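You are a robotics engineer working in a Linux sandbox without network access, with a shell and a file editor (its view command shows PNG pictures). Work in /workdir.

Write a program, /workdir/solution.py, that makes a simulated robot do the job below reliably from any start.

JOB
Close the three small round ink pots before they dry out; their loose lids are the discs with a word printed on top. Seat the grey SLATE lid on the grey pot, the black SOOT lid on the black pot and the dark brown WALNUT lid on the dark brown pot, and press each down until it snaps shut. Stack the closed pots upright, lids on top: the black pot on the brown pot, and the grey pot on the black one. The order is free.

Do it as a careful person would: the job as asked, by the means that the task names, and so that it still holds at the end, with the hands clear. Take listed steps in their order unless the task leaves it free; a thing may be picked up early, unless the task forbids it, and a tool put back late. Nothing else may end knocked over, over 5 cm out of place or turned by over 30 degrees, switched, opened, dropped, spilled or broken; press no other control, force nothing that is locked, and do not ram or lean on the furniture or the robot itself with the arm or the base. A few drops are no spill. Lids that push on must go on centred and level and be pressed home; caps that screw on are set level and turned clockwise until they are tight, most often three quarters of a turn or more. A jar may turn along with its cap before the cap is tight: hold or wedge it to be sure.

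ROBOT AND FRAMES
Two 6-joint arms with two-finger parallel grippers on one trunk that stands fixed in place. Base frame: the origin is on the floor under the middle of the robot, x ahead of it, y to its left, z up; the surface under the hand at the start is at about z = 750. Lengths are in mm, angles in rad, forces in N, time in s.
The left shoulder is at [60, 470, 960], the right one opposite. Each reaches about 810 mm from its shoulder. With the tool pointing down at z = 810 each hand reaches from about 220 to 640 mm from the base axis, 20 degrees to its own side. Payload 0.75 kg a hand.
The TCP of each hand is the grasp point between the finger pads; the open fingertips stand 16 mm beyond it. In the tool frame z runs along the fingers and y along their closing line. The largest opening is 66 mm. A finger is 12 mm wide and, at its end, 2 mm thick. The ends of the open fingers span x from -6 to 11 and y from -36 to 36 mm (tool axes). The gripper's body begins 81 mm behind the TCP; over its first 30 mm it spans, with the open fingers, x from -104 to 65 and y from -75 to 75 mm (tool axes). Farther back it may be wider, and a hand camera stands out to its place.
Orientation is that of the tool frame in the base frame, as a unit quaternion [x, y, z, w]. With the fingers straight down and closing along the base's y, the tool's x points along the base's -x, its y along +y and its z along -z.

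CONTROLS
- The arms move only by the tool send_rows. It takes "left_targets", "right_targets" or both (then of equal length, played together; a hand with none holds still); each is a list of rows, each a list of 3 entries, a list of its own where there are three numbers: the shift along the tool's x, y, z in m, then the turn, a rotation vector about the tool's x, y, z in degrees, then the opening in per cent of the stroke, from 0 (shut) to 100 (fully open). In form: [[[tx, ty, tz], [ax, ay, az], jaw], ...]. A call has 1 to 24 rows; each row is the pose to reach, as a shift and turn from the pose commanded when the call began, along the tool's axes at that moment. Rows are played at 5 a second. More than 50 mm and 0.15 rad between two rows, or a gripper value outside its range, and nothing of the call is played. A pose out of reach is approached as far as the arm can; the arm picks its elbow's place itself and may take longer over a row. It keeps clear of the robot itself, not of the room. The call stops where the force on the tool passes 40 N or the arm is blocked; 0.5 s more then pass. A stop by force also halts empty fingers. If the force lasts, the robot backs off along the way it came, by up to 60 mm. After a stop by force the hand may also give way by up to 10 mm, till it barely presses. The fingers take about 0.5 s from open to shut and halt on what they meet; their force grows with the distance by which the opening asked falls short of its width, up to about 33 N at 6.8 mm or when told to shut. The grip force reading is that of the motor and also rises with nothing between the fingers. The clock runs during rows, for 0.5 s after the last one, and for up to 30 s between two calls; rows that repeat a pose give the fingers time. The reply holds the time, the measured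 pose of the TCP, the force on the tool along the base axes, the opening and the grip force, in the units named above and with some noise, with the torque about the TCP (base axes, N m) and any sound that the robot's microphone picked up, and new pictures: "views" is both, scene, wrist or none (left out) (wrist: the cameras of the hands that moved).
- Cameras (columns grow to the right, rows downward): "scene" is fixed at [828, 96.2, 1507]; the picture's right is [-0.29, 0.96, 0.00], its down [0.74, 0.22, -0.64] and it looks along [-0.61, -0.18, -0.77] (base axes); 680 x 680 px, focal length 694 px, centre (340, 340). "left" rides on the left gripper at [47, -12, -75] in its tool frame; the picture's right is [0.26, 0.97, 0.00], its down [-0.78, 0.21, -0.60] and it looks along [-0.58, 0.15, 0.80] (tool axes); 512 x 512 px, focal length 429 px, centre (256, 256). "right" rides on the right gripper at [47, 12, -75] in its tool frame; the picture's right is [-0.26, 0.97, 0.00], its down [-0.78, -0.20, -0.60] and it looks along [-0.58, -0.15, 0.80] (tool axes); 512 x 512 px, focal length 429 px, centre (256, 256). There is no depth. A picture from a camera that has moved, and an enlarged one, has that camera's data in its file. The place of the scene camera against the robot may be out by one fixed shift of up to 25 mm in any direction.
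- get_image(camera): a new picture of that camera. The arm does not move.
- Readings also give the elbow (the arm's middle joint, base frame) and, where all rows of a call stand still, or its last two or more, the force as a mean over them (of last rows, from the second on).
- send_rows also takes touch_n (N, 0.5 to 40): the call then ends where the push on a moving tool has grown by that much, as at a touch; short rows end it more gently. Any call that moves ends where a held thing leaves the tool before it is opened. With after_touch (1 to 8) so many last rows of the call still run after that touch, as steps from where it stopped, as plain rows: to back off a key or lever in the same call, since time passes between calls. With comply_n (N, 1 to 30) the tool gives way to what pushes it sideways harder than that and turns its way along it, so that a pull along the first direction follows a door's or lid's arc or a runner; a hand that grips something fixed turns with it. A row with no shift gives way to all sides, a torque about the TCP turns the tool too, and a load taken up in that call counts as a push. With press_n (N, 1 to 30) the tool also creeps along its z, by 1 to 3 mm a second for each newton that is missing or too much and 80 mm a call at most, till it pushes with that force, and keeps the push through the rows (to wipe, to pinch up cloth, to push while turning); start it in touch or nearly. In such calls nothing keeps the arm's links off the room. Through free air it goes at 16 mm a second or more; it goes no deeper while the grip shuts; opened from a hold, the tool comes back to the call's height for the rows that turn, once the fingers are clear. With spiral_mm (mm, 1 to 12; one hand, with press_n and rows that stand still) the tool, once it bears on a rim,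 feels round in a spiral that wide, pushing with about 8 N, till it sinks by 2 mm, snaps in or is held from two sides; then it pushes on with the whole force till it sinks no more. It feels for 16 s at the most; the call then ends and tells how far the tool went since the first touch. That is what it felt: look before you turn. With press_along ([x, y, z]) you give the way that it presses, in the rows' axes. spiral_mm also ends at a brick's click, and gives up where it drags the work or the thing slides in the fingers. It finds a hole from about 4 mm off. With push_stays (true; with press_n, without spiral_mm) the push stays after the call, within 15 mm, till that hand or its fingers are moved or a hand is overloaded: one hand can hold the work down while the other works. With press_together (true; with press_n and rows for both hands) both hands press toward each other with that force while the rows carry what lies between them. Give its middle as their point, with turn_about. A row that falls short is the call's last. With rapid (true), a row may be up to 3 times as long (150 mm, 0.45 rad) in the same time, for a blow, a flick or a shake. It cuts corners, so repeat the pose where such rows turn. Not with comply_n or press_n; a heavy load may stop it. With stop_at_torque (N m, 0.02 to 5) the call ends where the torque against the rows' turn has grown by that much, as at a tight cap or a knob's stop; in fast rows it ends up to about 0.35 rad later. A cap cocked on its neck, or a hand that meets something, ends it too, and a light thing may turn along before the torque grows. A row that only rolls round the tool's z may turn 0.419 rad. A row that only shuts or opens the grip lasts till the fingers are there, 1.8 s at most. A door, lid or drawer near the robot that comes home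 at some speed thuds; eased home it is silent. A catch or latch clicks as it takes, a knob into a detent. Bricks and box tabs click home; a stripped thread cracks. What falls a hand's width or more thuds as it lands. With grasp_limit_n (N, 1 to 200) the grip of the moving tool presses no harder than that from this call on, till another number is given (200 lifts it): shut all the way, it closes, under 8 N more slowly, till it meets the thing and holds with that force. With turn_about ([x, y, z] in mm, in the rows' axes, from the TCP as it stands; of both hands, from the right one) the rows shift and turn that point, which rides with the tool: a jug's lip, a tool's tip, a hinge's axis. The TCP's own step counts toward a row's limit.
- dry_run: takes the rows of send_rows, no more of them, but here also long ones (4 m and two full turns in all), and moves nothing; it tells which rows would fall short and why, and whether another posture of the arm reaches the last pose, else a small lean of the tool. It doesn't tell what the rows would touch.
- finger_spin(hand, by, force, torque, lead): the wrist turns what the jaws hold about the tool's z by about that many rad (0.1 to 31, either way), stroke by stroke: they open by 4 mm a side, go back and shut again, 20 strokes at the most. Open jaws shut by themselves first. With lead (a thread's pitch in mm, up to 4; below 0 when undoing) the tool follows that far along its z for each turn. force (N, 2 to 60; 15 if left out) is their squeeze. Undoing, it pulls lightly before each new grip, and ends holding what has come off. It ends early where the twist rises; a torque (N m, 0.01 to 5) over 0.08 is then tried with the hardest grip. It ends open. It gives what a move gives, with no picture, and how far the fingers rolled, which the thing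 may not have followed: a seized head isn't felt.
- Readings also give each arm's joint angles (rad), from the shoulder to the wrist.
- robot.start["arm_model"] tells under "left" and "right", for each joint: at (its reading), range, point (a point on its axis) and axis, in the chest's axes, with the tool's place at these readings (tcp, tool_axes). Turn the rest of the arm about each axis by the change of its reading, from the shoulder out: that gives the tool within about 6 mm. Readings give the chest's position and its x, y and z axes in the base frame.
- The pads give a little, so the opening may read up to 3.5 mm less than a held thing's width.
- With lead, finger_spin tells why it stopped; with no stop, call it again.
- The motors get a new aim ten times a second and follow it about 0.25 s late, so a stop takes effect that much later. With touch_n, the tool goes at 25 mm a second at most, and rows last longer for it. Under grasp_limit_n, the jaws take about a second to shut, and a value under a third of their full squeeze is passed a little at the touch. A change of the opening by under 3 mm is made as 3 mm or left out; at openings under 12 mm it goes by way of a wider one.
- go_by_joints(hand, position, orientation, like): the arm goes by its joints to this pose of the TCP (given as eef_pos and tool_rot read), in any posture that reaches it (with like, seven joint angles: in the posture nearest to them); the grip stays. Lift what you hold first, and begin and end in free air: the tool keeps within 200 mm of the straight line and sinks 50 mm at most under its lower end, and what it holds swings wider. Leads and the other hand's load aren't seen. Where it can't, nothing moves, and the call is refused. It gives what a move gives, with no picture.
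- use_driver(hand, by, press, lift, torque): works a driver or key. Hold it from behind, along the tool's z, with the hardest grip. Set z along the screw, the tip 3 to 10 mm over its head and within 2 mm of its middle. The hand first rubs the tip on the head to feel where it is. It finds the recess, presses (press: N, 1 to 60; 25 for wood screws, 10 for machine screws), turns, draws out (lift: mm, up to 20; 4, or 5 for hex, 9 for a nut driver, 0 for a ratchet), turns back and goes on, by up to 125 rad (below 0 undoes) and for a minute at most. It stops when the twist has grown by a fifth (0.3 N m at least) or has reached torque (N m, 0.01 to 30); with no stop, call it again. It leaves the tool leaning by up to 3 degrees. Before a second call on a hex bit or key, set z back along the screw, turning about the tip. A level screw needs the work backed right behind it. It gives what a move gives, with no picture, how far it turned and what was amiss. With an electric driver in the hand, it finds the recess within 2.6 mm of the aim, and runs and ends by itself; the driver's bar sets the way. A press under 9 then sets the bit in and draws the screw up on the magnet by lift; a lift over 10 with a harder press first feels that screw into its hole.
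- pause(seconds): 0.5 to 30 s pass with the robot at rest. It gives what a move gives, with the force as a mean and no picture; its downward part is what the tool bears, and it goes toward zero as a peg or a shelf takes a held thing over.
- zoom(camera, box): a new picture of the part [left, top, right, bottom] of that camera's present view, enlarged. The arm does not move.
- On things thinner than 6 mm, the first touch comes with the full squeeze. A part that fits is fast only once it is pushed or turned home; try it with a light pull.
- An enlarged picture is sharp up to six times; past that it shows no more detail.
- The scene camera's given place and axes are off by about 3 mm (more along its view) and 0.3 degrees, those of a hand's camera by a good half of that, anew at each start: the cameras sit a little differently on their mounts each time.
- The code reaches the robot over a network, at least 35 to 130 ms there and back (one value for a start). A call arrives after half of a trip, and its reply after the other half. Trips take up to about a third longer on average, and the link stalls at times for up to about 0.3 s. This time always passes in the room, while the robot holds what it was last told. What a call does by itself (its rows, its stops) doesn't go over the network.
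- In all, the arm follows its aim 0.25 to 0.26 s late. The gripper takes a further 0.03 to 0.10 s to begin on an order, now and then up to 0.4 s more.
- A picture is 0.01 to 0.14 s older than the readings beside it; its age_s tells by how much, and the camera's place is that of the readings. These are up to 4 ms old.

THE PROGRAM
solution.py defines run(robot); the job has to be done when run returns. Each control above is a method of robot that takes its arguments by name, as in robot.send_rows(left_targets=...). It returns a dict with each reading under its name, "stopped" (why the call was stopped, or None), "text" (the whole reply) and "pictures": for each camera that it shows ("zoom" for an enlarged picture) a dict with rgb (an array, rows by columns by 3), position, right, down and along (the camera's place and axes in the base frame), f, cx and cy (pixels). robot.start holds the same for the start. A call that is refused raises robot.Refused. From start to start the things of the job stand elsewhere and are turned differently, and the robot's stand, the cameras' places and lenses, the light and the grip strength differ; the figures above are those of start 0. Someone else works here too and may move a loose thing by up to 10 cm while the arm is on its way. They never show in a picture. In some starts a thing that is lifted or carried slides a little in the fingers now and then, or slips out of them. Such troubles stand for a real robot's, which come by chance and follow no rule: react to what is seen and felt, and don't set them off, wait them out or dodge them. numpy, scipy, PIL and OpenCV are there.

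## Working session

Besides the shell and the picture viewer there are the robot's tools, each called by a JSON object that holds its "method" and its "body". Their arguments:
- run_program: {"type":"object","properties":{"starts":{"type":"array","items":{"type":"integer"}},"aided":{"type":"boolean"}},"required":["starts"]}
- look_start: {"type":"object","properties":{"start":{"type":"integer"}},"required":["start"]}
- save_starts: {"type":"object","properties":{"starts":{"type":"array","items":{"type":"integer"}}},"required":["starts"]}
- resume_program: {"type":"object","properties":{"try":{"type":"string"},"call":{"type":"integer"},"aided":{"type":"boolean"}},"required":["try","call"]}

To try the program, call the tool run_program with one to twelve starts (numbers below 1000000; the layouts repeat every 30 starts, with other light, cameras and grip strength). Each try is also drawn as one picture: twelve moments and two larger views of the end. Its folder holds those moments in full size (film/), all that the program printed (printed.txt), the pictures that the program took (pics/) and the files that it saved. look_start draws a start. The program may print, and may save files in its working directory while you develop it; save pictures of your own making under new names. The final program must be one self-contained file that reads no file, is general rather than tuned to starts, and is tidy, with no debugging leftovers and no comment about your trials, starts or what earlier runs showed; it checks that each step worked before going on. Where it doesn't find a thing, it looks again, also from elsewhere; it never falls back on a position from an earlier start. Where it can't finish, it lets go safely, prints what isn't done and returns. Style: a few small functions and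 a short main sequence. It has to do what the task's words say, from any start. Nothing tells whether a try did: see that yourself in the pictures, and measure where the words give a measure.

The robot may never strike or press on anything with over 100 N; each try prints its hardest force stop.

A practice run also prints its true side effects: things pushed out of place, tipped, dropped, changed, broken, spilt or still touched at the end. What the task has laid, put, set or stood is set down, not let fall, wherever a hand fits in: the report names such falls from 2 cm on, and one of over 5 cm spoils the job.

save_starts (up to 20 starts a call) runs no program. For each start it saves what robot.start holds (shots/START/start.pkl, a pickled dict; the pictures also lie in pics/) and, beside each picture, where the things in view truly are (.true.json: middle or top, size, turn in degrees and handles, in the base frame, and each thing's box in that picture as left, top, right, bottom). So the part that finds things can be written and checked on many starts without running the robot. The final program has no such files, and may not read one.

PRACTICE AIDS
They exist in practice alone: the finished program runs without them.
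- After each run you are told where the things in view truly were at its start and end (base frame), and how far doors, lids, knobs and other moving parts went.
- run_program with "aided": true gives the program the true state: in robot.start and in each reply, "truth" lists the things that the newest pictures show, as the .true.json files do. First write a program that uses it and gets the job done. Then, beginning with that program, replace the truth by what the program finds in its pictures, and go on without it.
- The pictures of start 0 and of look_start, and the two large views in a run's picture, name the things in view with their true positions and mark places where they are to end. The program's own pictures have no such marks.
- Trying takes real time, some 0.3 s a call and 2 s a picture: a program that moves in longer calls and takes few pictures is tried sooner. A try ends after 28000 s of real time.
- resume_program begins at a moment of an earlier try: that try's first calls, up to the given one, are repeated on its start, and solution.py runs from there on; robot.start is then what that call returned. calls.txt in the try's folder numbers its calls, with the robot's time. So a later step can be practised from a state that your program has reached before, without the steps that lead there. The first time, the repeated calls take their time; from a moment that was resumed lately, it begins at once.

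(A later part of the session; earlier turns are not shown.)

{"method": "run_program", "body": {"starts": [320,321,322,323,324,325,326,327,328,329]}}

```text
start 320: the program ran to its end; ended at 395 s after 282 calls; force stops 0; side effects: none; picture: runs/047_start320/film.png
truly, at the start (base frame, mm): walnut ink pot middle [407.0, 59.0, 758.0], turned 48.0 degrees; soot ink pot middle [405.0, -36.0, 759.0], turned 45.0 degrees; slate ink pot middle [382.0, -193.0, 757.0], turned -59.0 degrees; walnut ink pot lid middle [310.0, 40.0, 753.0], turned -90.0 degrees; soot ink pot lid middle [310.0, -100.0, 753.0], turned -90.0 degrees; washi tape roll middle [360.0, -360.0, 757.0], turned -90.0 degrees; slate ink pot lid middle [310.0, -240.0, 753.0], turned -90.0 degrees; journal card middle [585.0, -21.0, 766.0], turned 114.0 degrees; album tie middle [593.0, 81.0, 752.0]; chipboard card middle [545.0, 195.0, 750.0], turned -87.0 degrees; red album page middle [594.0, -37.0, 766.0], turned to 180.5 degrees (shut 0.0, open 180.0); album cover middle [592.0, -37.0, 756.0], turned to 180.5 degrees (shut 0.0, open 180.0); album tie middle [612.0, 73.0, 752.0]; album tie middle [609.0, -307.0, 753.0]; chipboard card middle [640.0, 200.0, 750.0], turned -94.0 degrees; album tie middle [628.0, -330.0, 753.0]
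truly, at the end (base frame, mm): walnut ink pot middle [379.0, 147.0, 758.0], turned 50.0 degrees; soot ink pot middle [379.0, 148.0, 777.0], turned 56.0 degrees; slate ink pot middle [380.0, 148.0, 795.0], turned -23.0 degrees; walnut ink pot lid middle [379.0, 147.0, 764.0], turned -76.0 degrees; soot ink pot lid middle [379.0, 148.0, 784.0], turned -83.0 degrees; washi tape roll middle [360.0, -360.0, 757.0], turned -90.0 degrees; slate ink pot lid middle [380.0, 148.0, 800.0], turned -55.0 degrees; rubber stamp middle [525.0, -625.0, 764.0], turned -84.0 degrees; album tie middle [609.0, -307.0, 753.0]; rubber stamp middle [585.0, -622.0, 764.0], turned -95.0 degrees; chipboard card middle [545.0, 195.0, 750.0], turned -87.0 degrees; album tie middle [628.0, -330.0, 753.0]; grid craft mat middle [659.0, -329.0, 751.0], turned -90.0 degrees
truly, parts that move: red album page turns from 0 (shut) to 180 (open) degrees: 180.5 at the start, 180.5 to 180.5 on the way, 180.5 at the end; album cover turns from 0 (shut) to 180 (open) degrees: 180.5 at the start, 180.5 to 180.5 on the way, 180.5 at the end; striped album page turns from 0 (shut) to 180 (open) degrees: -0 at the start, -0 to -0 on the way, -0 at the end; olive album page turns from 0 (shut) to 180 (open) degrees: -0 at the start, -0 to -0 on the way, -0 at the end; brown album page turns from 0 (shut) to 180 (open) degrees: -0 at the start, -0 to -0 on the way, -0 at the end; hole punch lever turns from 0 (shut) to 22 (open) degrees: -0 at the start, -0 to -0 on the way, -0 at the end
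Trouble: it is not where it was
Trouble: the walnut pot is not where it was
The pots are closed and stacked.

start 321: the program ran to its end; ended at 368 s after 243 calls; force stops 0; side effects: none; picture: runs/047_start321/film.png
truly, at the start (base frame, mm): walnut ink pot middle [391.0, 83.0, 758.0], turned 173.0 degrees; soot ink pot middle [457.0, -104.0, 759.0], turned 84.0 degrees; slate ink pot middle [445.0, -211.0, 757.0], turned 59.0 degrees; walnut ink pot lid middle [310.0, 90.0, 753.0], turned -90.0 degrees; soot ink pot lid middle [310.0, -50.0, 753.0], turned -90.0 degrees; slate ink pot lid middle [310.0, -190.0, 753.0], turned -90.0 degrees; washi tape roll middle [360.0, -310.0, 757.0], turned -90.0 degrees; journal card middle [585.0, 29.0, 766.0], turned 114.0 degrees; album tie middle [609.0, -257.0, 753.0]; red album page middle [594.0, 13.0, 766.0], turned to 180.5 degrees (shut 0.0, open 180.0); album cover middle [592.0, 13.0, 756.0], turned to 180.5 degrees (shut 0.0, open 180.0); album tie middle [593.0, 131.0, 752.0]; album tie middle [628.0, -280.0, 753.0]; chipboard card middle [545.0, 245.0, 750.0], turned -87.0 degrees; striped album page middle [660.0, -133.0, 782.0], turned to -0.0 degrees (shut 0.0, open 180.0); olive album page middle [657.0, -133.0, 773.0], turned to -0.0 degrees (shut 0.0, open 180.0)
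truly, at the end (base frame, mm): walnut ink pot middle [391.0, 84.0, 758.0], turned 173.0 degrees; soot ink pot middle [392.0, 83.0, 777.0], turned 90.0 degrees; slate ink pot middle [392.0, 82.0, 795.0], turned 34.0 degrees; walnut ink pot lid middle [391.0, 84.0, 764.0], turned -82.0 degrees; soot ink pot lid middle [392.0, 83.0, 784.0], turned -101.0 degrees; washi tape roll middle [360.0, -310.0, 757.0], turned -90.0 degrees; rubber stamp middle [525.0, -575.0, 764.0], turned -84.0 degrees; chipboard card middle [545.0, 245.0, 750.0], turned -87.0 degrees; rubber stamp middle [585.0, -572.0, 764.0], turned -95.0 degrees; slate ink pot lid middle [392.0, 82.0, 800.0], turned -130.0 degrees; album tie middle [609.0, -257.0, 753.0]; album tie middle [628.0, -280.0, 753.0]
truly, parts that move: red album page turns from 0 (shut) to 180 (open) degrees: 180.5 at the start, 180.5 to 180.5 on the way, 180.5 at the end; album cover turns from 0 (shut) to 180 (open) degrees: 180.5 at the start, 180.5 to 180.5 on the way, 180.5 at the end; striped album page turns from 0 (shut) to 180 (open) degrees: -0 at the start, -0 to -0 on the way, -0 at the end; olive album page turns from 0 (shut) to 180 (open) degrees: -0 at the start, -0 to -0 on the way, -0 at the end; brown album page turns from 0 (shut) to 180 (open) degrees: -0 at the start, -0 to -0 on the way, -0 at the end; hole punch lever turns from 0 (shut) to 22 (open) degrees: -0 at the start, -0 to -0 on the way, -0 at the end
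The pots are closed and stacked.

start 322: the program ran to its end; ended at 410 s after 307 calls; force stops 0; side effects: none; picture: runs/047_start322/film.png
truly, at the start (base frame, mm): walnut ink pot middle [465.0, 170.0, 758.0], turned -108.0 degrees; soot ink pot middle [463.0, 71.0, 759.0], turned -93.0 degrees; slate ink pot middle [511.0, -157.0, 757.0], turned -20.0 degrees; walnut ink pot lid middle [360.0, 140.0, 753.0], turned -90.0 degrees; soot ink pot lid middle [360.0, 0.0, 753.0], turned -90.0 degrees; slate ink pot lid middle [360.0, -140.0, 753.0], turned -90.0 degrees; washi tape roll middle [410.0, -260.0, 757.0], turned -90.0 degrees; chipboard card middle [595.0, 295.0, 750.0], turned -87.0 degrees; journal card middle [635.0, 79.0, 766.0], turned 114.0 degrees; album tie middle [643.0, 181.0, 752.0]; red album page middle [644.0, 63.0, 766.0], turned to 180.5 degrees (shut 0.0, open 180.0); album cover middle [642.0, 63.0, 756.0], turned to 180.5 degrees (shut 0.0, open 180.0); album tie middle [659.0, -207.0, 753.0]; album tie middle [662.0, 173.0, 752.0]; striped album page middle [710.0, -83.0, 782.0], turned to -0.0 degrees (shut 0.0, open 180.0); olive album page middle [707.0, -83.0, 773.0], turned to -0.0 degrees (shut 0.0, open 180.0)
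truly, at the end (base frame, mm): walnut ink pot middle [465.0, 170.0, 758.0], turned -109.0 degrees; soot ink pot middle [465.0, 171.0, 777.0], turned -93.0 degrees; slate ink pot middle [463.0, 172.0, 795.0], turned 12.0 degrees; walnut ink pot lid middle [465.0, 170.0, 764.0], turned -79.0 degrees; soot ink pot lid middle [465.0, 171.0, 784.0], turned -79.0 degrees; washi tape roll middle [410.0, -260.0, 757.0], turned -90.0 degrees; slate ink pot lid middle [463.0, 172.0, 800.0], turned -71.0 degrees; rubber stamp middle [575.0, -525.0, 764.0], turned -84.0 degrees; chipboard card middle [595.0, 295.0, 750.0], turned -87.0 degrees; rubber stamp middle [635.0, -522.0, 764.0], turned -95.0 degrees
truly, parts that move: red album page turns from 0 (shut) to 180 (open) degrees: 180.5 at the start, 180.5 to 180.5 on the way, 180.5 at the end; album cover turns from 0 (shut) to 180 (open) degrees: 180.5 at the start, 180.5 to 180.5 on the way, 180.5 at the end; striped album page turns from 0 (shut) to 180 (open) degrees: -0 at the start, -0 to -0 on the way, -0 at the end; olive album page turns from 0 (shut) to 180 (open) degrees: -0 at the start, -0 to -0 on the way, -0 at the end; brown album page turns from 0 (shut) to 180 (open) degrees: -0 at the start, -0 to -0 on the way, -0 at the end
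Trouble: something stands in the way
The pots are closed and stacked.

start 323: the program ran to its end; ended at 334 s after 255 calls; force stops 0; side effects: none; picture: runs/047_start323/film.png
truly, at the start (base frame, mm): walnut ink pot middle [457.0, 73.0, 758.0], turned -30.0 degrees; soot ink pot middle [446.0, -179.0, 759.0], turned -38.0 degrees; slate ink pot middle [394.0, -107.0, 757.0], turned 89.0 degrees; walnut ink pot lid middle [360.0, 90.0, 753.0], turned -90.0 degrees; soot ink pot lid middle [360.0, -50.0, 753.0], turned -90.0 degrees; washi tape roll middle [410.0, -310.0, 757.0], turned -90.0 degrees; slate ink pot lid middle [360.0, -190.0, 753.0], turned -90.0 degrees; album tie middle [659.0, -257.0, 753.0]; album tie middle [678.0, -280.0, 753.0]; chipboard card middle [595.0, 245.0, 750.0], turned -87.0 degrees; journal card middle [635.0, 30.0, 766.0], turned 114.0 degrees; album tie middle [643.0, 131.0, 752.0]; red album page middle [644.0, 13.0, 766.0], turned to 180.5 degrees (shut 0.0, open 180.0); grid craft mat middle [709.0, -279.0, 751.0], turned -90.0 degrees; album cover middle [642.0, 13.0, 756.0], turned to 180.5 degrees (shut 0.0, open 180.0); striped album page middle [710.0, -133.0, 782.0], turned to -0.0 degrees (shut 0.0, open 180.0)
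truly, at the end (base frame, mm): walnut ink pot middle [456.0, 74.0, 758.0], turned -30.0 degrees; soot ink pot middle [456.0, 74.0, 777.0], turned -6.0 degrees; slate ink pot middle [454.0, 73.0, 795.0], turned 74.0 degrees; walnut ink pot lid middle [456.0, 74.0, 764.0], turned -83.0 degrees; soot ink pot lid middle [456.0, 74.0, 784.0], turned -97.0 degrees; washi tape roll middle [410.0, -310.0, 757.0], turned -90.0 degrees; colored pencil middle [385.0, 634.0, 753.0], turned -117.0 degrees; colored pencil middle [398.0, 701.0, 753.0], turned -103.0 degrees; chipboard tag middle [585.0, 380.0, 750.0], turned -2.0 degrees; torn blotted tag middle [578.0, 515.0, 750.0], turned -76.0 degrees; rubber stamp middle [575.0, -575.0, 764.0], turned -84.0 degrees; colored pencil middle [405.0, 745.0, 753.0], turned -97.0 degrees; chipboard card middle [595.0, 245.0, 750.0], turned -87.0 degrees; rubber stamp middle [635.0, -572.0, 764.0], turned -95.0 degrees; slate ink pot lid middle [454.0, 73.0, 800.0], turned -101.0 degrees
truly, parts that move: red album page turns from 0 (shut) to 180 (open) degrees: 180.5 at the start, 180.5 to 180.5 on the way, 180.5 at the end; album cover turns from 0 (shut) to 180 (open) degrees: 180.5 at the start, 180.5 to 180.5 on the way, 180.5 at the end; striped album page turns from 0 (shut) to 180 (open) degrees: -0 at the start, -0 to -0 on the way, -0 at the end; olive album page turns from 0 (shut) to 180 (open) degrees: -0 at the start, -0 to -0 on the way, -0 at the end; brown album page turns from 0 (shut) to 180 (open) degrees: -0 at the start, -0 to -0 on the way, -0 at the end
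The pots are closed and stacked.

start 324: the program ran to its end; ended at 305 s after 236 calls; force stops 0; side effects: none; picture: runs/047_start324/film.png
truly, at the start (base frame, mm): walnut ink pot middle [436.0, 86.0, 758.0], turned -70.0 degrees; soot ink pot middle [482.0, -62.0, 759.0], turned 65.0 degrees; slate ink pot middle [511.0, -247.0, 757.0], turned 59.0 degrees; walnut ink pot lid middle [360.0, 90.0, 753.0], turned -90.0 degrees; soot ink pot lid middle [360.0, -50.0, 753.0], turned -90.0 degrees; slate ink pot lid middle [360.0, -190.0, 753.0], turned -90.0 degrees; washi tape roll middle [410.0, -310.0, 757.0], turned -90.0 degrees; chipboard card middle [595.0, 245.0, 750.0], turned -87.0 degrees; journal card middle [635.0, 29.0, 766.0], turned 114.0 degrees; album tie middle [643.0, 131.0, 752.0]; red album page middle [644.0, 13.0, 766.0], turned to 180.5 degrees (shut 0.0, open 180.0); album cover middle [642.0, 13.0, 756.0], turned to 180.5 degrees (shut 0.0, open 180.0); album tie middle [662.0, 123.0, 752.0]; album tie middle [659.0, -257.0, 753.0]; album tie middle [678.0, -280.0, 753.0]; chipboard tag middle [585.0, 380.0, 750.0], turned -2.0 degrees
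truly, at the end (base frame, mm): walnut ink pot middle [437.0, 85.0, 758.0], turned -70.0 degrees; soot ink pot middle [436.0, 86.0, 777.0], turned 47.0 degrees; slate ink pot middle [436.0, 87.0, 795.0], turned 18.0 degrees; walnut ink pot lid middle [437.0, 85.0, 764.0], turned -83.0 degrees; soot ink pot lid middle [436.0, 86.0, 784.0], turned -120.0 degrees; washi tape roll middle [410.0, -310.0, 757.0], turned -90.0 degrees; rubber stamp middle [575.0, -575.0, 764.0], turned -84.0 degrees; slate ink pot lid middle [436.0, 87.0, 800.0], turned -148.0 degrees; chipboard card middle [595.0, 245.0, 750.0], turned -87.0 degrees; rubber stamp middle [635.0, -572.0, 764.0], turned -95.0 degrees
truly, parts that move: red album page turns from 0 (shut) to 180 (open) degrees: 180.5 at the start, 180.5 to 180.5 on the way, 180.5 at the end; album cover turns from 0 (shut) to 180 (open) degrees: 180.5 at the start, 180.5 to 180.5 on the way, 180.5 at the end; striped album page turns from 0 (shut) to 180 (open) degrees: -0 at the start, -0 to -0 on the way, -0 at the end; olive album page turns from 0 (shut) to 180 (open) degrees: -0 at the start, -0 to -0 on the way, -0 at the end; brown album page turns from 0 (shut) to 180 (open) degrees: -0 at the start, -0 to -0 on the way, -0 at the end
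The pots are closed and stacked.

start 325: the program ran to its end; ended at 338 s after 251 calls; force stops 0; side effects: none; picture: runs/047_start325/film.png
truly, at the start (base frame, mm): walnut ink pot middle [418.0, 102.0, 758.0], turned -2.0 degrees; soot ink pot middle [497.0, -170.0, 759.0], turned -60.0 degrees; slate ink pot middle [464.0, -277.0, 757.0], turned 57.0 degrees; walnut ink pot lid middle [360.0, 40.0, 753.0], turned -90.0 degrees; soot ink pot lid middle [360.0, -100.0, 753.0], turned -90.0 degrees; washi tape roll middle [410.0, -360.0, 757.0], turned -90.0 degrees; slate ink pot lid middle [360.0, -240.0, 753.0], turned -90.0 degrees; album tie middle [659.0, -307.0, 753.0]; album tie middle [678.0, -330.0, 753.0]; grid craft mat middle [709.0, -329.0, 751.0], turned -90.0 degrees; floral pull-out card middle [754.0, -261.0, 785.0], turned -66.0 degrees; striped album page middle [710.0, -183.0, 782.0], turned to -0.0 degrees (shut 0.0, open 180.0); olive album page middle [707.0, -183.0, 773.0], turned to -0.0 degrees (shut 0.0, open 180.0); rubber stamp middle [635.0, -622.0, 764.0], turned -95.0 degrees; brown album page middle [708.0, -183.0, 764.0], turned to -0.0 degrees (shut 0.0, open 180.0); paper bag album middle [706.0, -180.0, 767.0], turned -66.0 degrees
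truly, at the end (base frame, mm): walnut ink pot middle [418.0, 102.0, 758.0], turned -3.0 degrees; soot ink pot middle [416.0, 100.0, 777.0], turned 21.0 degrees; slate ink pot middle [416.0, 101.0, 795.0], turned 99.0 degrees; walnut ink pot lid middle [418.0, 102.0, 764.0], turned -81.0 degrees; soot ink pot lid middle [416.0, 100.0, 784.0], turned -25.0 degrees; washi tape roll middle [410.0, -360.0, 757.0], turned -90.0 degrees; slate ink pot lid middle [416.0, 101.0, 800.0], turned -60.0 degrees; rubber stamp middle [575.0, -625.0, 764.0], turned -84.0 degrees; chipboard card middle [595.0, 195.0, 750.0], turned -87.0 degrees; album tie middle [659.0, -307.0, 753.0]; rubber stamp middle [635.0, -622.0, 764.0], turned -95.0 degrees
truly, parts that move: striped album page turns from 0 (shut) to 180 (open) degrees: -0 at the start, -0 to -0 on the way, -0 at the end; olive album page turns from 0 (shut) to 180 (open) degrees: -0 at the start, -0 to -0 on the way, -0 at the end; brown album page turns from 0 (shut) to 180 (open) degrees: -0 at the start, -0 to -0 on the way, -0 at the end; red album page turns from 0 (shut) to 180 (open) degrees: 180.5 at the start, 180.5 to 180.5 on the way, 180.5 at the end; album cover turns from 0 (shut) to 180 (open) degrees: 180.5 at the start, 180.5 to 180.5 on the way, 180.5 at the end
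The pots are closed and stacked.

start 326: the program ran to its end; ended at 380 s after 291 calls; force stops 0; side effects: none; picture: runs/047_start326/film.png
truly, at the start (base frame, mm): walnut ink pot middle [513.0, 132.0, 758.0], turned -124.0 degrees; soot ink pot middle [481.0, -103.0, 759.0], turned 138.0 degrees; slate ink pot middle [473.0, -222.0, 757.0], turned -167.0 degrees; walnut ink pot lid middle [360.0, 40.0, 753.0], turned -90.0 degrees; soot ink pot lid middle [360.0, -100.0, 753.0], turned -90.0 degrees; slate ink pot lid middle [360.0, -240.0, 753.0], turned -90.0 degrees; washi tape roll middle [410.0, -360.0, 757.0], turned -90.0 degrees; journal card middle [635.0, -20.0, 766.0], turned 114.0 degrees; chipboard card middle [595.0, 195.0, 750.0], turned -87.0 degrees; red album page middle [644.0, -37.0, 766.0], turned to 180.5 degrees (shut 0.0, open 180.0); album tie middle [643.0, 81.0, 752.0]; album cover middle [642.0, -37.0, 756.0], turned to 180.5 degrees (shut 0.0, open 180.0); album tie middle [659.0, -307.0, 753.0]; album tie middle [662.0, 74.0, 752.0]; album tie middle [678.0, -330.0, 753.0]; striped album page middle [710.0, -183.0, 782.0], turned to -0.0 degrees (shut 0.0, open 180.0)
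truly, at the end (base frame, mm): walnut ink pot middle [513.0, 132.0, 758.0], turned -129.0 degrees; soot ink pot middle [515.0, 133.0, 777.0], turned 177.0 degrees; slate ink pot middle [515.0, 135.0, 795.0], turned -119.0 degrees; walnut ink pot lid middle [513.0, 132.0, 764.0], turned -72.0 degrees; soot ink pot lid middle [515.0, 133.0, 784.0], turned -61.0 degrees; washi tape roll middle [410.0, -360.0, 757.0], turned -90.0 degrees; rubber stamp middle [575.0, -625.0, 764.0], turned -84.0 degrees; slate ink pot lid middle [515.0, 135.0, 800.0], turned -48.0 degrees; chipboard card middle [595.0, 195.0, 750.0], turned -87.0 degrees; album tie middle [659.0, -307.0, 753.0]; rubber stamp middle [635.0, -622.0, 764.0], turned -95.0 degrees
truly, parts that move: red album page turns from 0 (shut) to 180 (open) degrees: 180.5 at the start, 180.5 to 180.5 on the way, 180.5 at the end; album cover turns from 0 (shut) to 180 (open) degrees: 180.5 at the start, 180.5 to 180.5 on the way, 180.5 at the end; striped album page turns from 0 (shut) to 180 (open) degrees: -0 at the start, -0 to -0 on the way, -0 at the end; olive album page turns from 0 (shut) to 180 (open) degrees: -0 at the start, -0 to -0 on the way, -0 at the end; brown album page turns from 0 (shut) to 180 (open) degrees: -0 at the start, -0 to -0 on the way, -0 at the end
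The pots are closed and stacked.

start 327: the program ran to its end; ended at 435 s after 285 calls; force stops 0; side effects: none; picture: runs/047_start327/film.png
truly, at the start (base frame, mm): walnut ink pot middle [388.0, 210.0, 758.0], turned 66.0 degrees; soot ink pot middle [431.0, 76.0, 759.0], turned -58.0 degrees; slate ink pot middle [445.0, -160.0, 757.0], turned 71.0 degrees; walnut ink pot lid middle [310.0, 90.0, 753.0], turned -90.0 degrees; soot ink pot lid middle [310.0, -50.0, 753.0], turned -90.0 degrees; slate ink pot lid middle [310.0, -190.0, 753.0], turned -90.0 degrees; washi tape roll middle [360.0, -310.0, 757.0], turned -90.0 degrees; chipboard card middle [545.0, 245.0, 750.0], turned -87.0 degrees; album tie middle [593.0, 131.0, 752.0]; journal card middle [585.0, 29.0, 766.0], turned 114.0 degrees; album tie middle [612.0, 123.0, 752.0]; album tie middle [609.0, -257.0, 753.0]; red album page middle [594.0, 13.0, 766.0], turned to 180.5 degrees (shut 0.0, open 180.0); album cover middle [592.0, 13.0, 756.0], turned to 180.5 degrees (shut 0.0, open 180.0); album tie middle [628.0, -280.0, 753.0]; striped album page middle [660.0, -133.0, 782.0], turned to -0.0 degrees (shut 0.0, open 180.0)
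truly, at the end (base frame, mm): walnut ink pot middle [387.0, 209.0, 758.0], turned 66.0 degrees; soot ink pot middle [387.0, 207.0, 777.0], turned -50.0 degrees; slate ink pot middle [387.0, 207.0, 795.0], turned 125.0 degrees; walnut ink pot lid middle [387.0, 209.0, 764.0], turned -73.0 degrees; soot ink pot lid middle [387.0, 207.0, 784.0], turned -64.0 degrees; washi tape roll middle [360.0, -310.0, 757.0], turned -90.0 degrees; slate ink pot lid middle [387.0, 207.0, 800.0], turned -53.0 degrees; chipboard tag middle [535.0, 380.0, 750.0], turned -2.0 degrees; rubber stamp middle [525.0, -575.0, 764.0], turned -84.0 degrees; chipboard card middle [545.0, 245.0, 750.0], turned -87.0 degrees; rubber stamp middle [585.0, -572.0, 764.0], turned -95.0 degrees; album tie middle [609.0, -257.0, 753.0]; album tie middle [628.0, -280.0, 753.0]; chipboard card middle [640.0, 250.0, 750.0], turned -94.0 degrees
truly, parts that move: red album page turns from 0 (shut) to 180 (open) degrees: 180.5 at the start, 180.5 to 180.5 on the way, 180.5 at the end; album cover turns from 0 (shut) to 180 (open) degrees: 180.5 at the start, 180.5 to 180.5 on the way, 180.5 at the end; striped album page turns from 0 (shut) to 180 (open) degrees: -0 at the start, -0 to -0 on the way, -0 at the end; olive album page turns from 0 (shut) to 180 (open) degrees: -0 at the start, -0 to -0 on the way, -0 at the end; brown album page turns from 0 (shut) to 180 (open) degrees: -0 at the start, -0 to -0 on the way, -0 at the end
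Trouble: it is not where it was
Trouble: the slate pot is not where it was
The pots are closed and stacked.

start 328: the program ran to its end; ended at 289 s after 219 calls; force stops 0; side effects: none; picture: runs/047_start328/film.png
truly, at the start (base frame, mm): walnut ink pot middle [509.0, -18.0, 758.0], turned -78.0 degrees; soot ink pot middle [503.0, -85.0, 759.0], turned 30.0 degrees; slate ink pot middle [483.0, -201.0, 757.0], turned 174.0 degrees; walnut ink pot lid middle [410.0, 90.0, 753.0], turned -90.0 degrees; soot ink pot lid middle [410.0, -50.0, 753.0], turned -90.0 degrees; slate ink pot lid middle [410.0, -190.0, 753.0], turned -90.0 degrees; washi tape roll middle [460.0, -310.0, 757.0], turned -90.0 degrees; chipboard card middle [645.0, 245.0, 750.0], turned -87.0 degrees; album tie middle [709.0, -257.0, 753.0]; album tie middle [693.0, 131.0, 752.0]; journal card middle [685.0, 29.0, 766.0], turned 114.0 degrees; red album page middle [694.0, 13.0, 766.0], turned to 180.5 degrees (shut 0.0, open 180.0); album tie middle [728.0, -280.0, 753.0]; striped album page middle [760.0, -133.0, 782.0], turned to -0.0 degrees (shut 0.0, open 180.0); album cover middle [692.0, 13.0, 756.0], turned to 180.5 degrees (shut 0.0, open 180.0); olive album page middle [757.0, -133.0, 773.0], turned to -0.0 degrees (shut 0.0, open 180.0)
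truly, at the end (base frame, mm): walnut ink pot middle [508.0, -18.0, 758.0], turned -78.0 degrees; soot ink pot middle [510.0, -17.0, 777.0], turned 35.0 degrees; slate ink pot middle [510.0, -17.0, 795.0], turned -174.0 degrees; walnut ink pot lid middle [508.0, -18.0, 764.0], turned -103.0 degrees; soot ink pot lid middle [510.0, -17.0, 784.0], turned -95.0 degrees; washi tape roll middle [460.0, -310.0, 757.0], turned -90.0 degrees; colored pencil middle [435.0, 634.0, 753.0], turned -117.0 degrees; colored pencil middle [448.0, 701.0, 753.0], turned -103.0 degrees; torn blotted tag middle [628.0, 515.0, 750.0], turned -76.0 degrees; chipboard tag middle [635.0, 380.0, 750.0], turned -2.0 degrees; colored pencil middle [456.0, 744.0, 753.0], turned -97.0 degrees; rubber stamp middle [625.0, -575.0, 764.0], turned -84.0 degrees
truly, parts that move: red album page turns from 0 (shut) to 180 (open) degrees: 180.5 at the start, 180.5 to 180.5 on the way, 180.5 at the end; striped album page turns from 0 (shut) to 180 (open) degrees: -0 at the start, -0 to -0 on the way, -0 at the end; album cover turns from 0 (shut) to 180 (open) degrees: 180.5 at the start, 180.5 to 180.5 on the way, 180.5 at the end; olive album page turns from 0 (shut) to 180 (open) degrees: -0 at the start, -0 to -0 on the way, -0 at the end; brown album page turns from 0 (shut) to 180 (open) degrees: -0 at the start, -0 to -0 on the way, -0 at the end
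The pots are closed and stacked.

start 329: the program ran to its end; ended at 500 s after 307 calls; force stops 0; side effects: none; picture: runs/047_start329/film.png
truly, at the start (base frame, mm): walnut ink pot middle [442.0, 142.0, 758.0], turned 63.0 degrees; soot ink pot middle [373.0, -34.0, 759.0], turned 66.0 degrees; slate ink pot middle [458.0, -233.0, 757.0], turned 57.0 degrees; walnut ink pot lid middle [310.0, 90.0, 753.0], turned -90.0 degrees; soot ink pot lid middle [310.0, -50.0, 753.0], turned -90.0 degrees; slate ink pot lid middle [310.0, -190.0, 753.0], turned -90.0 degrees; washi tape roll middle [360.0, -310.0, 757.0], turned -90.0 degrees; journal card middle [585.0, 29.0, 766.0], turned 114.0 degrees; red album page middle [594.0, 13.0, 766.0], turned to 180.5 degrees (shut 0.0, open 180.0); album cover middle [592.0, 13.0, 756.0], turned to 180.5 degrees (shut 0.0, open 180.0); album tie middle [593.0, 131.0, 752.0]; chipboard card middle [545.0, 245.0, 750.0], turned -87.0 degrees; album tie middle [612.0, 123.0, 752.0]; album tie middle [609.0, -257.0, 753.0]; striped album page middle [660.0, -133.0, 782.0], turned to -0.0 degrees (shut 0.0, open 180.0); olive album page middle [657.0, -133.0, 773.0], turned to -0.0 degrees (shut 0.0, open 180.0)
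truly, at the end (base frame, mm): walnut ink pot middle [442.0, 143.0, 758.0], turned 63.0 degrees; soot ink pot middle [442.0, 143.0, 777.0], turned 84.0 degrees; slate ink pot middle [442.0, 144.0, 795.0], turned 112.0 degrees; walnut ink pot lid middle [442.0, 143.0, 764.0], turned -74.0 degrees; soot ink pot lid middle [442.0, 143.0, 784.0], turned -76.0 degrees; washi tape roll middle [360.0, -310.0, 757.0], turned -90.0 degrees; rubber stamp middle [525.0, -575.0, 764.0], turned -84.0 degrees; slate ink pot lid middle [442.0, 144.0, 800.0], turned -51.0 degrees; chipboard card middle [545.0, 245.0, 750.0], turned -87.0 degrees; rubber stamp middle [585.0, -572.0, 764.0], turned -95.0 degrees; album tie middle [609.0, -257.0, 753.0]; album tie middle [628.0, -280.0, 753.0]; chipboard card middle [640.0, 250.0, 750.0], turned -94.0 degrees
truly, parts that move: red album page turns from 0 (shut) to 180 (open) degrees: 180.5 at the start, 180.5 to 180.5 on the way, 180.5 at the end; album cover turns from 0 (shut) to 180 (open) degrees: 180.5 at the start, 180.5 to 180.5 on the way, 180.5 at the end; striped album page turns from 0 (shut) to 180 (open) degrees: -0 at the start, -0 to -0 on the way, -0 at the end; olive album page turns from 0 (shut) to 180 (open) degrees: -0 at the start, -0 to -0 on the way, -0 at the end; hole punch lever turns from 0 (shut) to 22 (open) degrees: -0 at the start, -0 to -0 on the way, -0 at the end; brown album page turns from 0 (shut) to 180 (open) degrees: -0 at the start, -0 to -0 on the way, -0 at the end
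The pots are closed and stacked.
```

```bash
cd /workdir && cmp solution.py dev/sol.py && echo same && wc -l solution.py && ls runs | tail -12 && ls runs/047_start322 runs/047_start328 && cat runs/047_start322/printed.txt && grep -n "open(\|pickle\|np.load\|imread\|imwrite\|\.save(" solution.py
```

```text
same
888 solution.py
046_start238
046_start239
047_start320
047_start321
047_start322
047_start323
047_start324
047_start325
047_start326
047_start327
047_start328
047_start329
runs/047_start322:
calls.txt
film
film.png
pics
printed.txt
solution.py

runs/047_start328:
calls.txt
film
film.png
pics
printed.txt
solution.py
Trouble: something stands in the way
The pots are closed and stacked.
```

```bash
cd /workdir && for d in runs/047_*; do echo "== $d"; cat $d/printed.txt; done
```

```text
== runs/047_start320
Trouble: it is not where it was
Trouble: the walnut pot is not where it was
The pots are closed and stacked.
== runs/047_start321
The pots are closed and stacked.
== runs/047_start322
Trouble: something stands in the way
The pots are closed and stacked.
== runs/047_start323
The pots are closed and stacked.
== runs/047_start324
The pots are closed and stacked.
== runs/047_start325
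The pots are closed and stacked.
== runs/047_start326
The pots are closed and stacked.
== runs/047_start327
Trouble: it is not where it was
Trouble: the slate pot is not where it was
The pots are closed and stacked.
== runs/047_start328
The pots are closed and stacked.
== runs/047_start329
The pots are closed and stacked.
```

View /workdir/runs/047_start322/film.png

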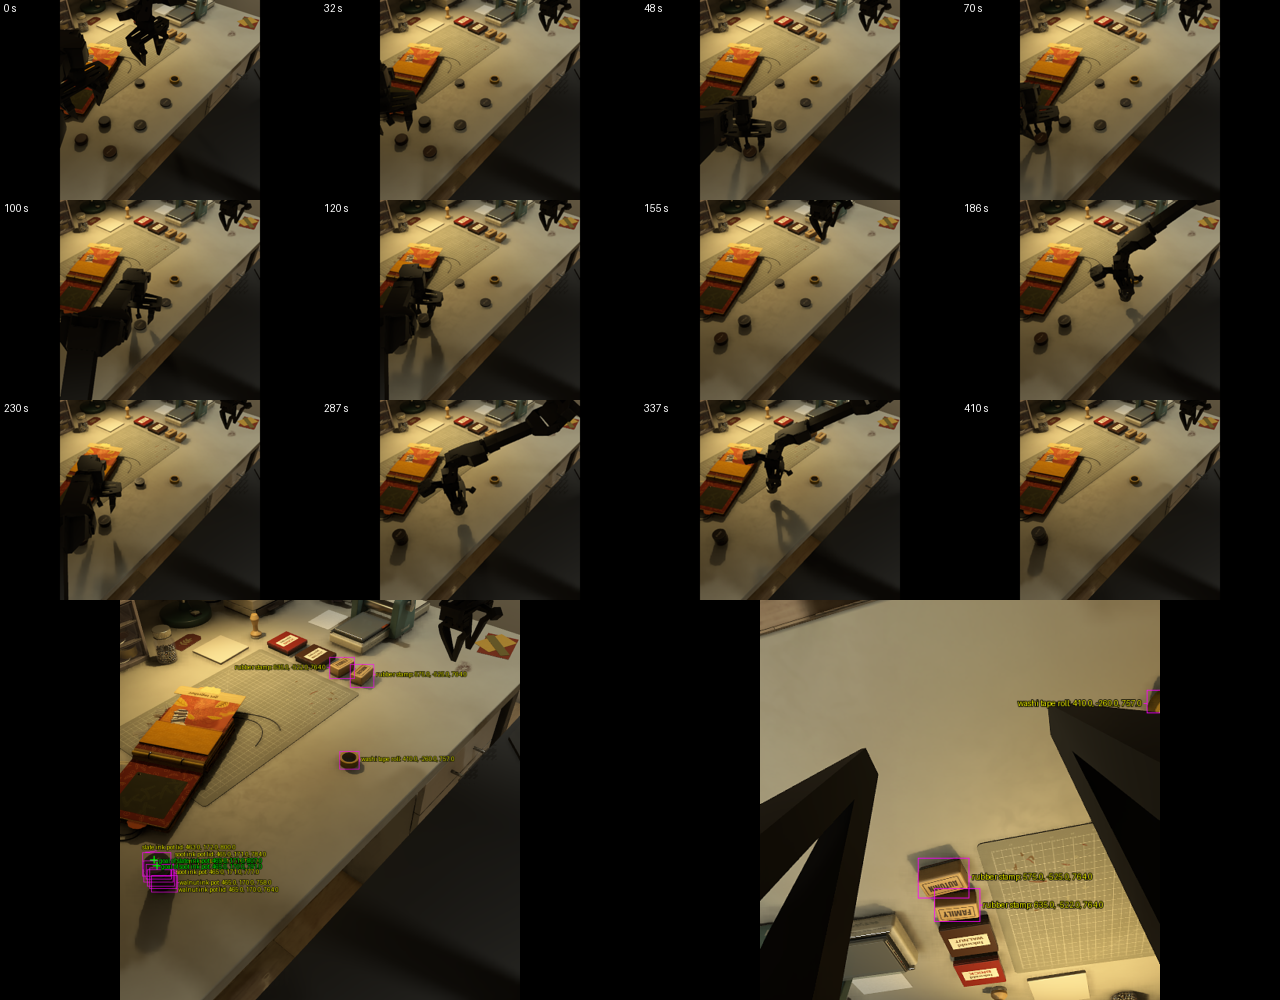

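View /workdir/runs/047_start328/film.png

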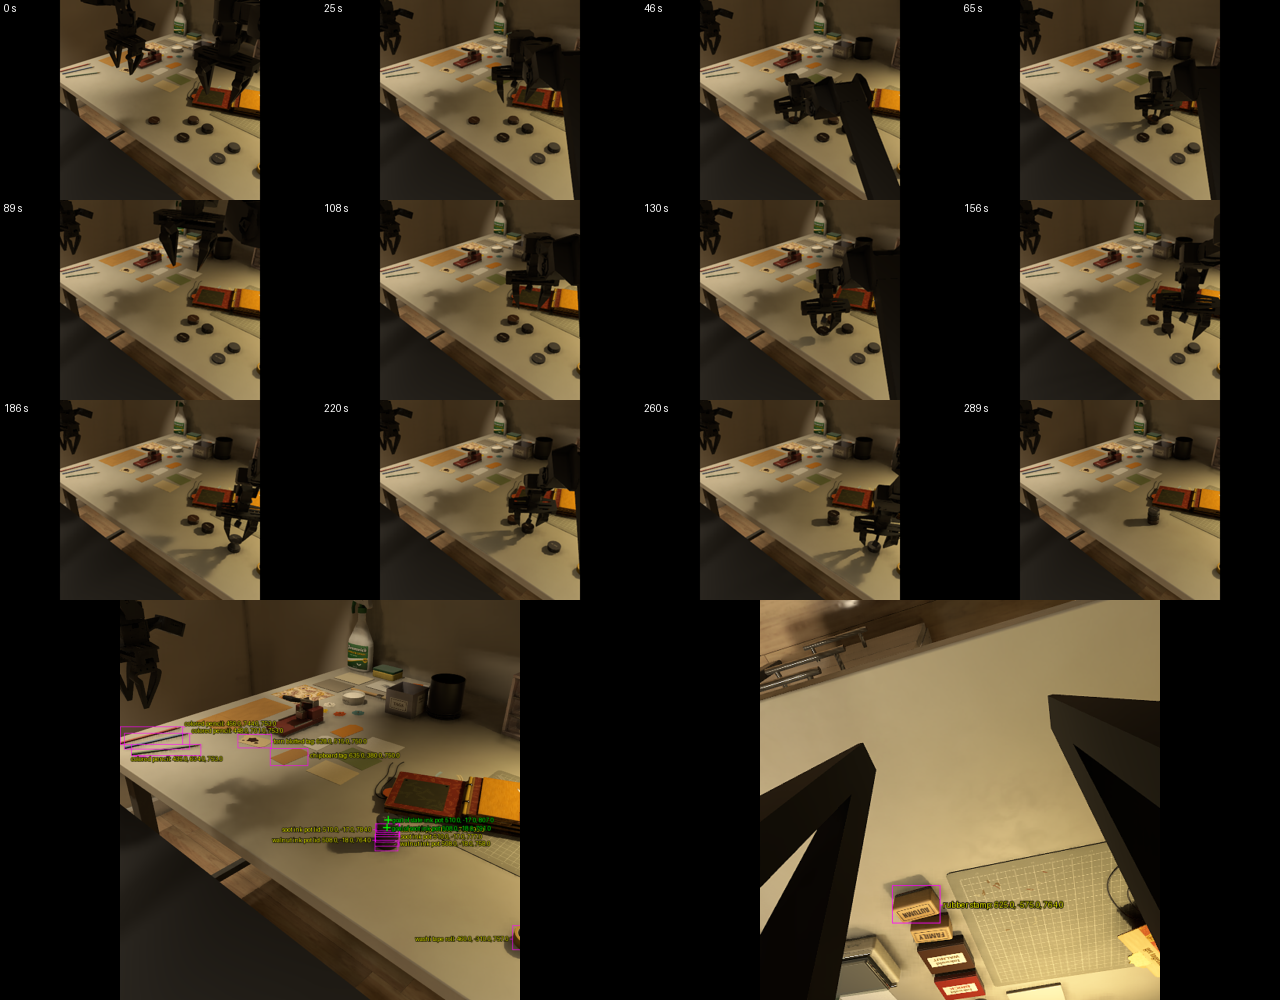

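```bash
cd /workdir && cat runs/047_start322/calls.txt | cut -c1-220 | head -220; grep -n -B25 -A10 "something stands in the way" solution.py
```

```text
1 3.5 s send_rows
2 6.0 s send_rows
3 6.1 s get_image
4 7.2 s zoom
5 9.5 s zoom
6 12.7 s zoom
7 17.1 s zoom
8 24.1 s send_rows
9 24.2 s get_image
10 24.4 s zoom
11 27.0 s zoom
12 32.1 s send_rows
13 32.2 s get_image
14 32.5 s zoom
15 37.8 s send_rows
16 37.9 s zoom
17 41.1 s send_rows
18 41.2 s zoom
19 42.8 s send_rows
20 42.9 s zoom
21 44.5 s send_rows
22 44.6 s zoom
23 46.1 s send_rows
24 46.2 s zoom
25 47.8 s send_rows
26 47.9 s zoom
27 49.5 s send_rows
28 49.6 s zoom
29 51.3 s send_rows
30 52.9 s send_rows
31 53.0 s zoom
32 54.8 s send_rows
33 56.4 s send_rows
34 58.2 s send_rows
35 58.5 s zoom
36 60.1 s send_rows
37 60.2 s zoom
38 61.8 s send_rows
39 61.9 s zoom
40 63.4 s send_rows
41 63.5 s zoom
42 65.0 s send_rows
43 65.1 s zoom
44 66.7 s send_rows
45 66.8 s zoom
46 70.3 s send_rows
47 72.0 s send_rows
48 73.6 s send_rows
49 73.7 s zoom
50 76.9 s send_rows
51 77.0 s get_image
52 77.2 s zoom
53 81.2 s send_rows
54 81.3 s get_image
55 81.6 s zoom
56 84.2 s zoom
57 86.1 s zoom
58 94.7 s send_rows
59 94.8 s zoom
60 98.0 s send_rows
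61 98.2 s zoom
62 99.7 s send_rows
63 99.8 s zoom
64 101.4 s send_rows
65 101.5 s zoom
66 103.0 s send_rows
67 103.1 s zoom
68 104.7 s send_rows
69 104.8 s zoom
70 106.5 s send_rows
71 108.2 s send_rows
72 108.2 s zoom
73 110.0 s send_rows
74 111.6 s send_rows
75 113.2 s send_rows
76 115.1 s send_rows
77 115.3 s zoom
78 117.0 s send_rows
79 117.1 s zoom
80 118.6 s send_rows
81 118.7 s zoom
82 120.2 s send_rows
83 120.3 s zoom
84 121.9 s send_rows
85 122.1 s zoom
86 123.6 s send_rows
87 123.7 s zoom
88 125.3 s send_rows
89 125.4 s zoom
90 128.9 s send_rows
91 130.5 s send_rows
92 132.1 s send_rows
93 132.2 s zoom
94 135.4 s send_rows
95 135.6 s get_image
96 136.7 s zoom
97 138.5 s zoom
98 143.2 s send_rows
99 146.1 s send_rows
100 146.2 s get_image
101 147.3 s zoom
102 151.6 s zoom
103 153.2 s zoom
104 155.0 s zoom
105 157.5 s zoom
106 162.9 s send_rows
107 163.1 s get_image
108 163.3 s zoom
109 166.9 s send_rows
110 167.0 s get_image
111 167.3 s zoom
112 171.4 s send_rows
113 171.5 s zoom
114 175.3 s send_rows
115 175.4 s zoom
116 176.9 s send_rows
117 177.0 s zoom
118 178.6 s send_rows
119 178.7 s zoom
120 180.2 s send_rows
121 180.3 s zoom
122 181.9 s send_rows
123 182.0 s zoom
124 183.7 s send_rows
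125 185.5 s send_rows
126 185.6 s zoom
127 187.3 s send_rows
128 189.0 s send_rows
129 190.6 s send_rows
130 192.6 s send_rows
131 192.7 s zoom
132 194.4 s send_rows
133 194.5 s zoom
134 196.1 s send_rows
135 196.2 s zoom
136 197.8 s send_rows
137 197.9 s zoom
138 199.5 s send_rows
139 199.6 s zoom
140 201.2 s send_rows
141 201.3 s zoom
142 202.8 s send_rows
143 202.9 s zoom
144 206.5 s send_rows
145 207.9 s send_rows
146 209.5 s send_rows
147 209.6 s zoom
148 213.8 s send_rows
149 216.9 s send_rows
150 217.1 s get_image
151 217.3 s zoom
152 218.4 s zoom
153 219.5 s zoom
154 223.0 s send_rows
155 223.1 s get_image
156 223.4 s zoom
157 227.6 s send_rows
158 227.7 s zoom
159 230.5 s send_rows
160 230.6 s zoom
161 232.1 s send_rows
162 232.2 s zoom
163 233.8 s send_rows
164 233.9 s zoom
165 235.5 s send_rows
166 235.6 s zoom
167 237.3 s send_rows
168 238.9 s send_rows
169 239.0 s zoom
170 240.8 s send_rows
171 242.4 s send_rows
172 244.2 s send_rows
173 244.3 s zoom
174 245.9 s send_rows
175 246.0 s zoom
176 247.6 s send_rows
177 247.7 s zoom
178 249.2 s send_rows
179 249.3 s zoom
180 250.9 s send_rows
181 251.0 s zoom
182 252.8 s send_rows
183 254.4 s send_rows
184 254.5 s zoom
185 258.1 s send_rows
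186 261.4 s send_rows
187 261.5 s get_image
188 261.8 s zoom
189 265.1 s send_rows
190 265.1 s get_image
191 265.4 s zoom
192 268.6 s send_rows
193 268.7 s zoom
194 270.3 s send_rows
195 270.4 s zoom
196 271.9 s send_rows
197 272.1 s zoom
198 273.6 s send_rows
199 273.7 s zoom
200 275.3 s send_rows
201 275.4 s zoom
202 277.1 s send_rows
203 279.0 s send_rows
204 279.1 s zoom
205 281.0 s send_rows
206 282.6 s send_rows
207 284.3 s send_rows
208 285.9 s send_rows
209 287.5 s send_rows
210 289.3 s send_rows
211 290.8 s send_rows
212 292.2 s send_rows
213 293.6 s send_rows
214 295.3 s send_rows
215 297.0 s send_rows
216 298.6 s send_rows
217 300.2 s send_rows
218 301.9 s send_rows
219 303.7 s send_rows
220 305.1 s send_rows
718-        if self.ear.shut < shut:
719-            hand.release()
720-            raise Trouble(f"the {name} has popped open in the fingers")
721-        hand.move((hand.pos + max(TABLE + CARRY - base[2], 12) * UP, facing), pace=10)
722-        hand.check_load()
723-
724-    def carry(self, hand, name, goal, rot):
725-        """Carries the load in short legs, low over the table and higher only where a pile is in the way."""
726-        obstacles = self.obstacles(name)
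727-        for place, facing in between((hand.load_place(), hand.rot), (goal, rot), 40, 0.4)[:-1]:
728-            over = obstacles[:, 2] + 11 - np.maximum(apart(obstacles, place) - 90, 0)
729-            hand.move(hand.load_pose(np.r_[place[:2], max(TABLE + CARRY, over.max())], facing), pace=14)
730-            if not hand.holds():
731-                raise Trouble("nothing is in the fingers")
732-        hand.move(hand.load_pose(goal, rot), pace=10)
733-
734-    def set_down(self, hand, name, spot, rot=None):
735-        if rot is None:
736-            rot = self.posture(hand, self.profile(name), [spot], self.obstacles(name))[1][0]
737-        spot = np.r_[spot[:2], min(self.taken[2][2], TABLE + 2)]
738-        self.carry(hand, name, spot + CARRY * UP, rot)
739-        for gap in (20, 10, 4, 1):
740-            hand.lower(*hand.load_pose(spot + gap * UP, rot))
741-            if hand.load_place()[2] > spot[2] + gap + 7:
742-                self.others.append(spot)
743:                raise Trouble("something stands in the way")
744-        self.places[name] = hand.load_place()
745-        hand.release()
746-
747-    def sight_under(self, hand, name, target, rot):
748-        """Carries the load to where the target's near side shows under it; tells whether the target is there."""
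749-        profile, base, ahead = self.profile(target), self.places[target], -unit(rot[:, 0] * [1, 1, 0])
750-        for shift in (0, 9):
751-            self.carry(hand, name, base + profile[-1, 1] * UP + hand.slope(base, 18) + shift * ahead, rot)
752-            seen, _, score = fit_body(hand.check_load(), profile, base, UP, (1.5, 1.5, 0.7), 0.005)
753-            if score > 0.29:
```

```bash
cd /workdir && ls runs/047_start328/pics | tail -12; ls runs/047_start328/film; ls runs/047_start322/pics | awk -F_ '$1>=186 && $1<=245' | grep png; sed -n 220,260p runs/047_start322/calls.txt
```

```text
239_zoom.json
239_zoom.png
241_zoom.json
241_zoom.png
243_zoom.json
243_zoom.png
246_zoom.json
246_zoom.png
248_right.json
248_right.png
249_zoom.json
249_zoom.png
00_0s.png
01_25s.png
02_46s.png
03_65s.png
04_89s.png
05_108s.png
06_130s.png
07_156s.png
08_186s.png
09_220s.png
10_260s.png
11_289s.png
186_zoom.png
189_zoom.png
191_zoom.png
193_zoom.png
195_zoom.png
198_zoom.png
203_zoom.png
205_zoom.png
207_zoom.png
209_zoom.png
211_zoom.png
214_zoom.png
218_right.png
219_zoom.png
221_right.png
222_zoom.png
224_zoom.png
226_zoom.png
229_zoom.png
231_zoom.png
233_zoom.png
236_zoom.png
220 305.1 s send_rows
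221 306.6 s send_rows
222 308.0 s send_rows
223 309.4 s send_rows
224 311.1 s send_rows
225 312.7 s send_rows
226 315.9 s send_rows
227 316.0 s get_image
228 316.3 s zoom
229 319.4 s send_rows
230 319.5 s get_image
231 319.8 s zoom
232 323.1 s send_rows
233 323.2 s zoom
234 324.7 s send_rows
235 324.8 s zoom
236 326.4 s send_rows
237 326.5 s zoom
238 328.1 s send_rows
239 328.2 s zoom
240 329.7 s send_rows
241 329.8 s zoom
242 331.6 s send_rows
243 333.4 s send_rows
244 333.6 s zoom
245 335.5 s send_rows
246 337.1 s send_rows
247 338.7 s send_rows
248 340.3 s send_rows
249 342.2 s send_rows
250 343.6 s send_rows
251 345.0 s send_rows
252 346.4 s send_rows
253 347.9 s send_rows
254 349.4 s send_rows
255 351.1 s send_rows
256 355.3 s send_rows
257 358.6 s send_rows
258 358.7 s get_image
259 359.1 s zoom
260 362.1 s send_rows
```

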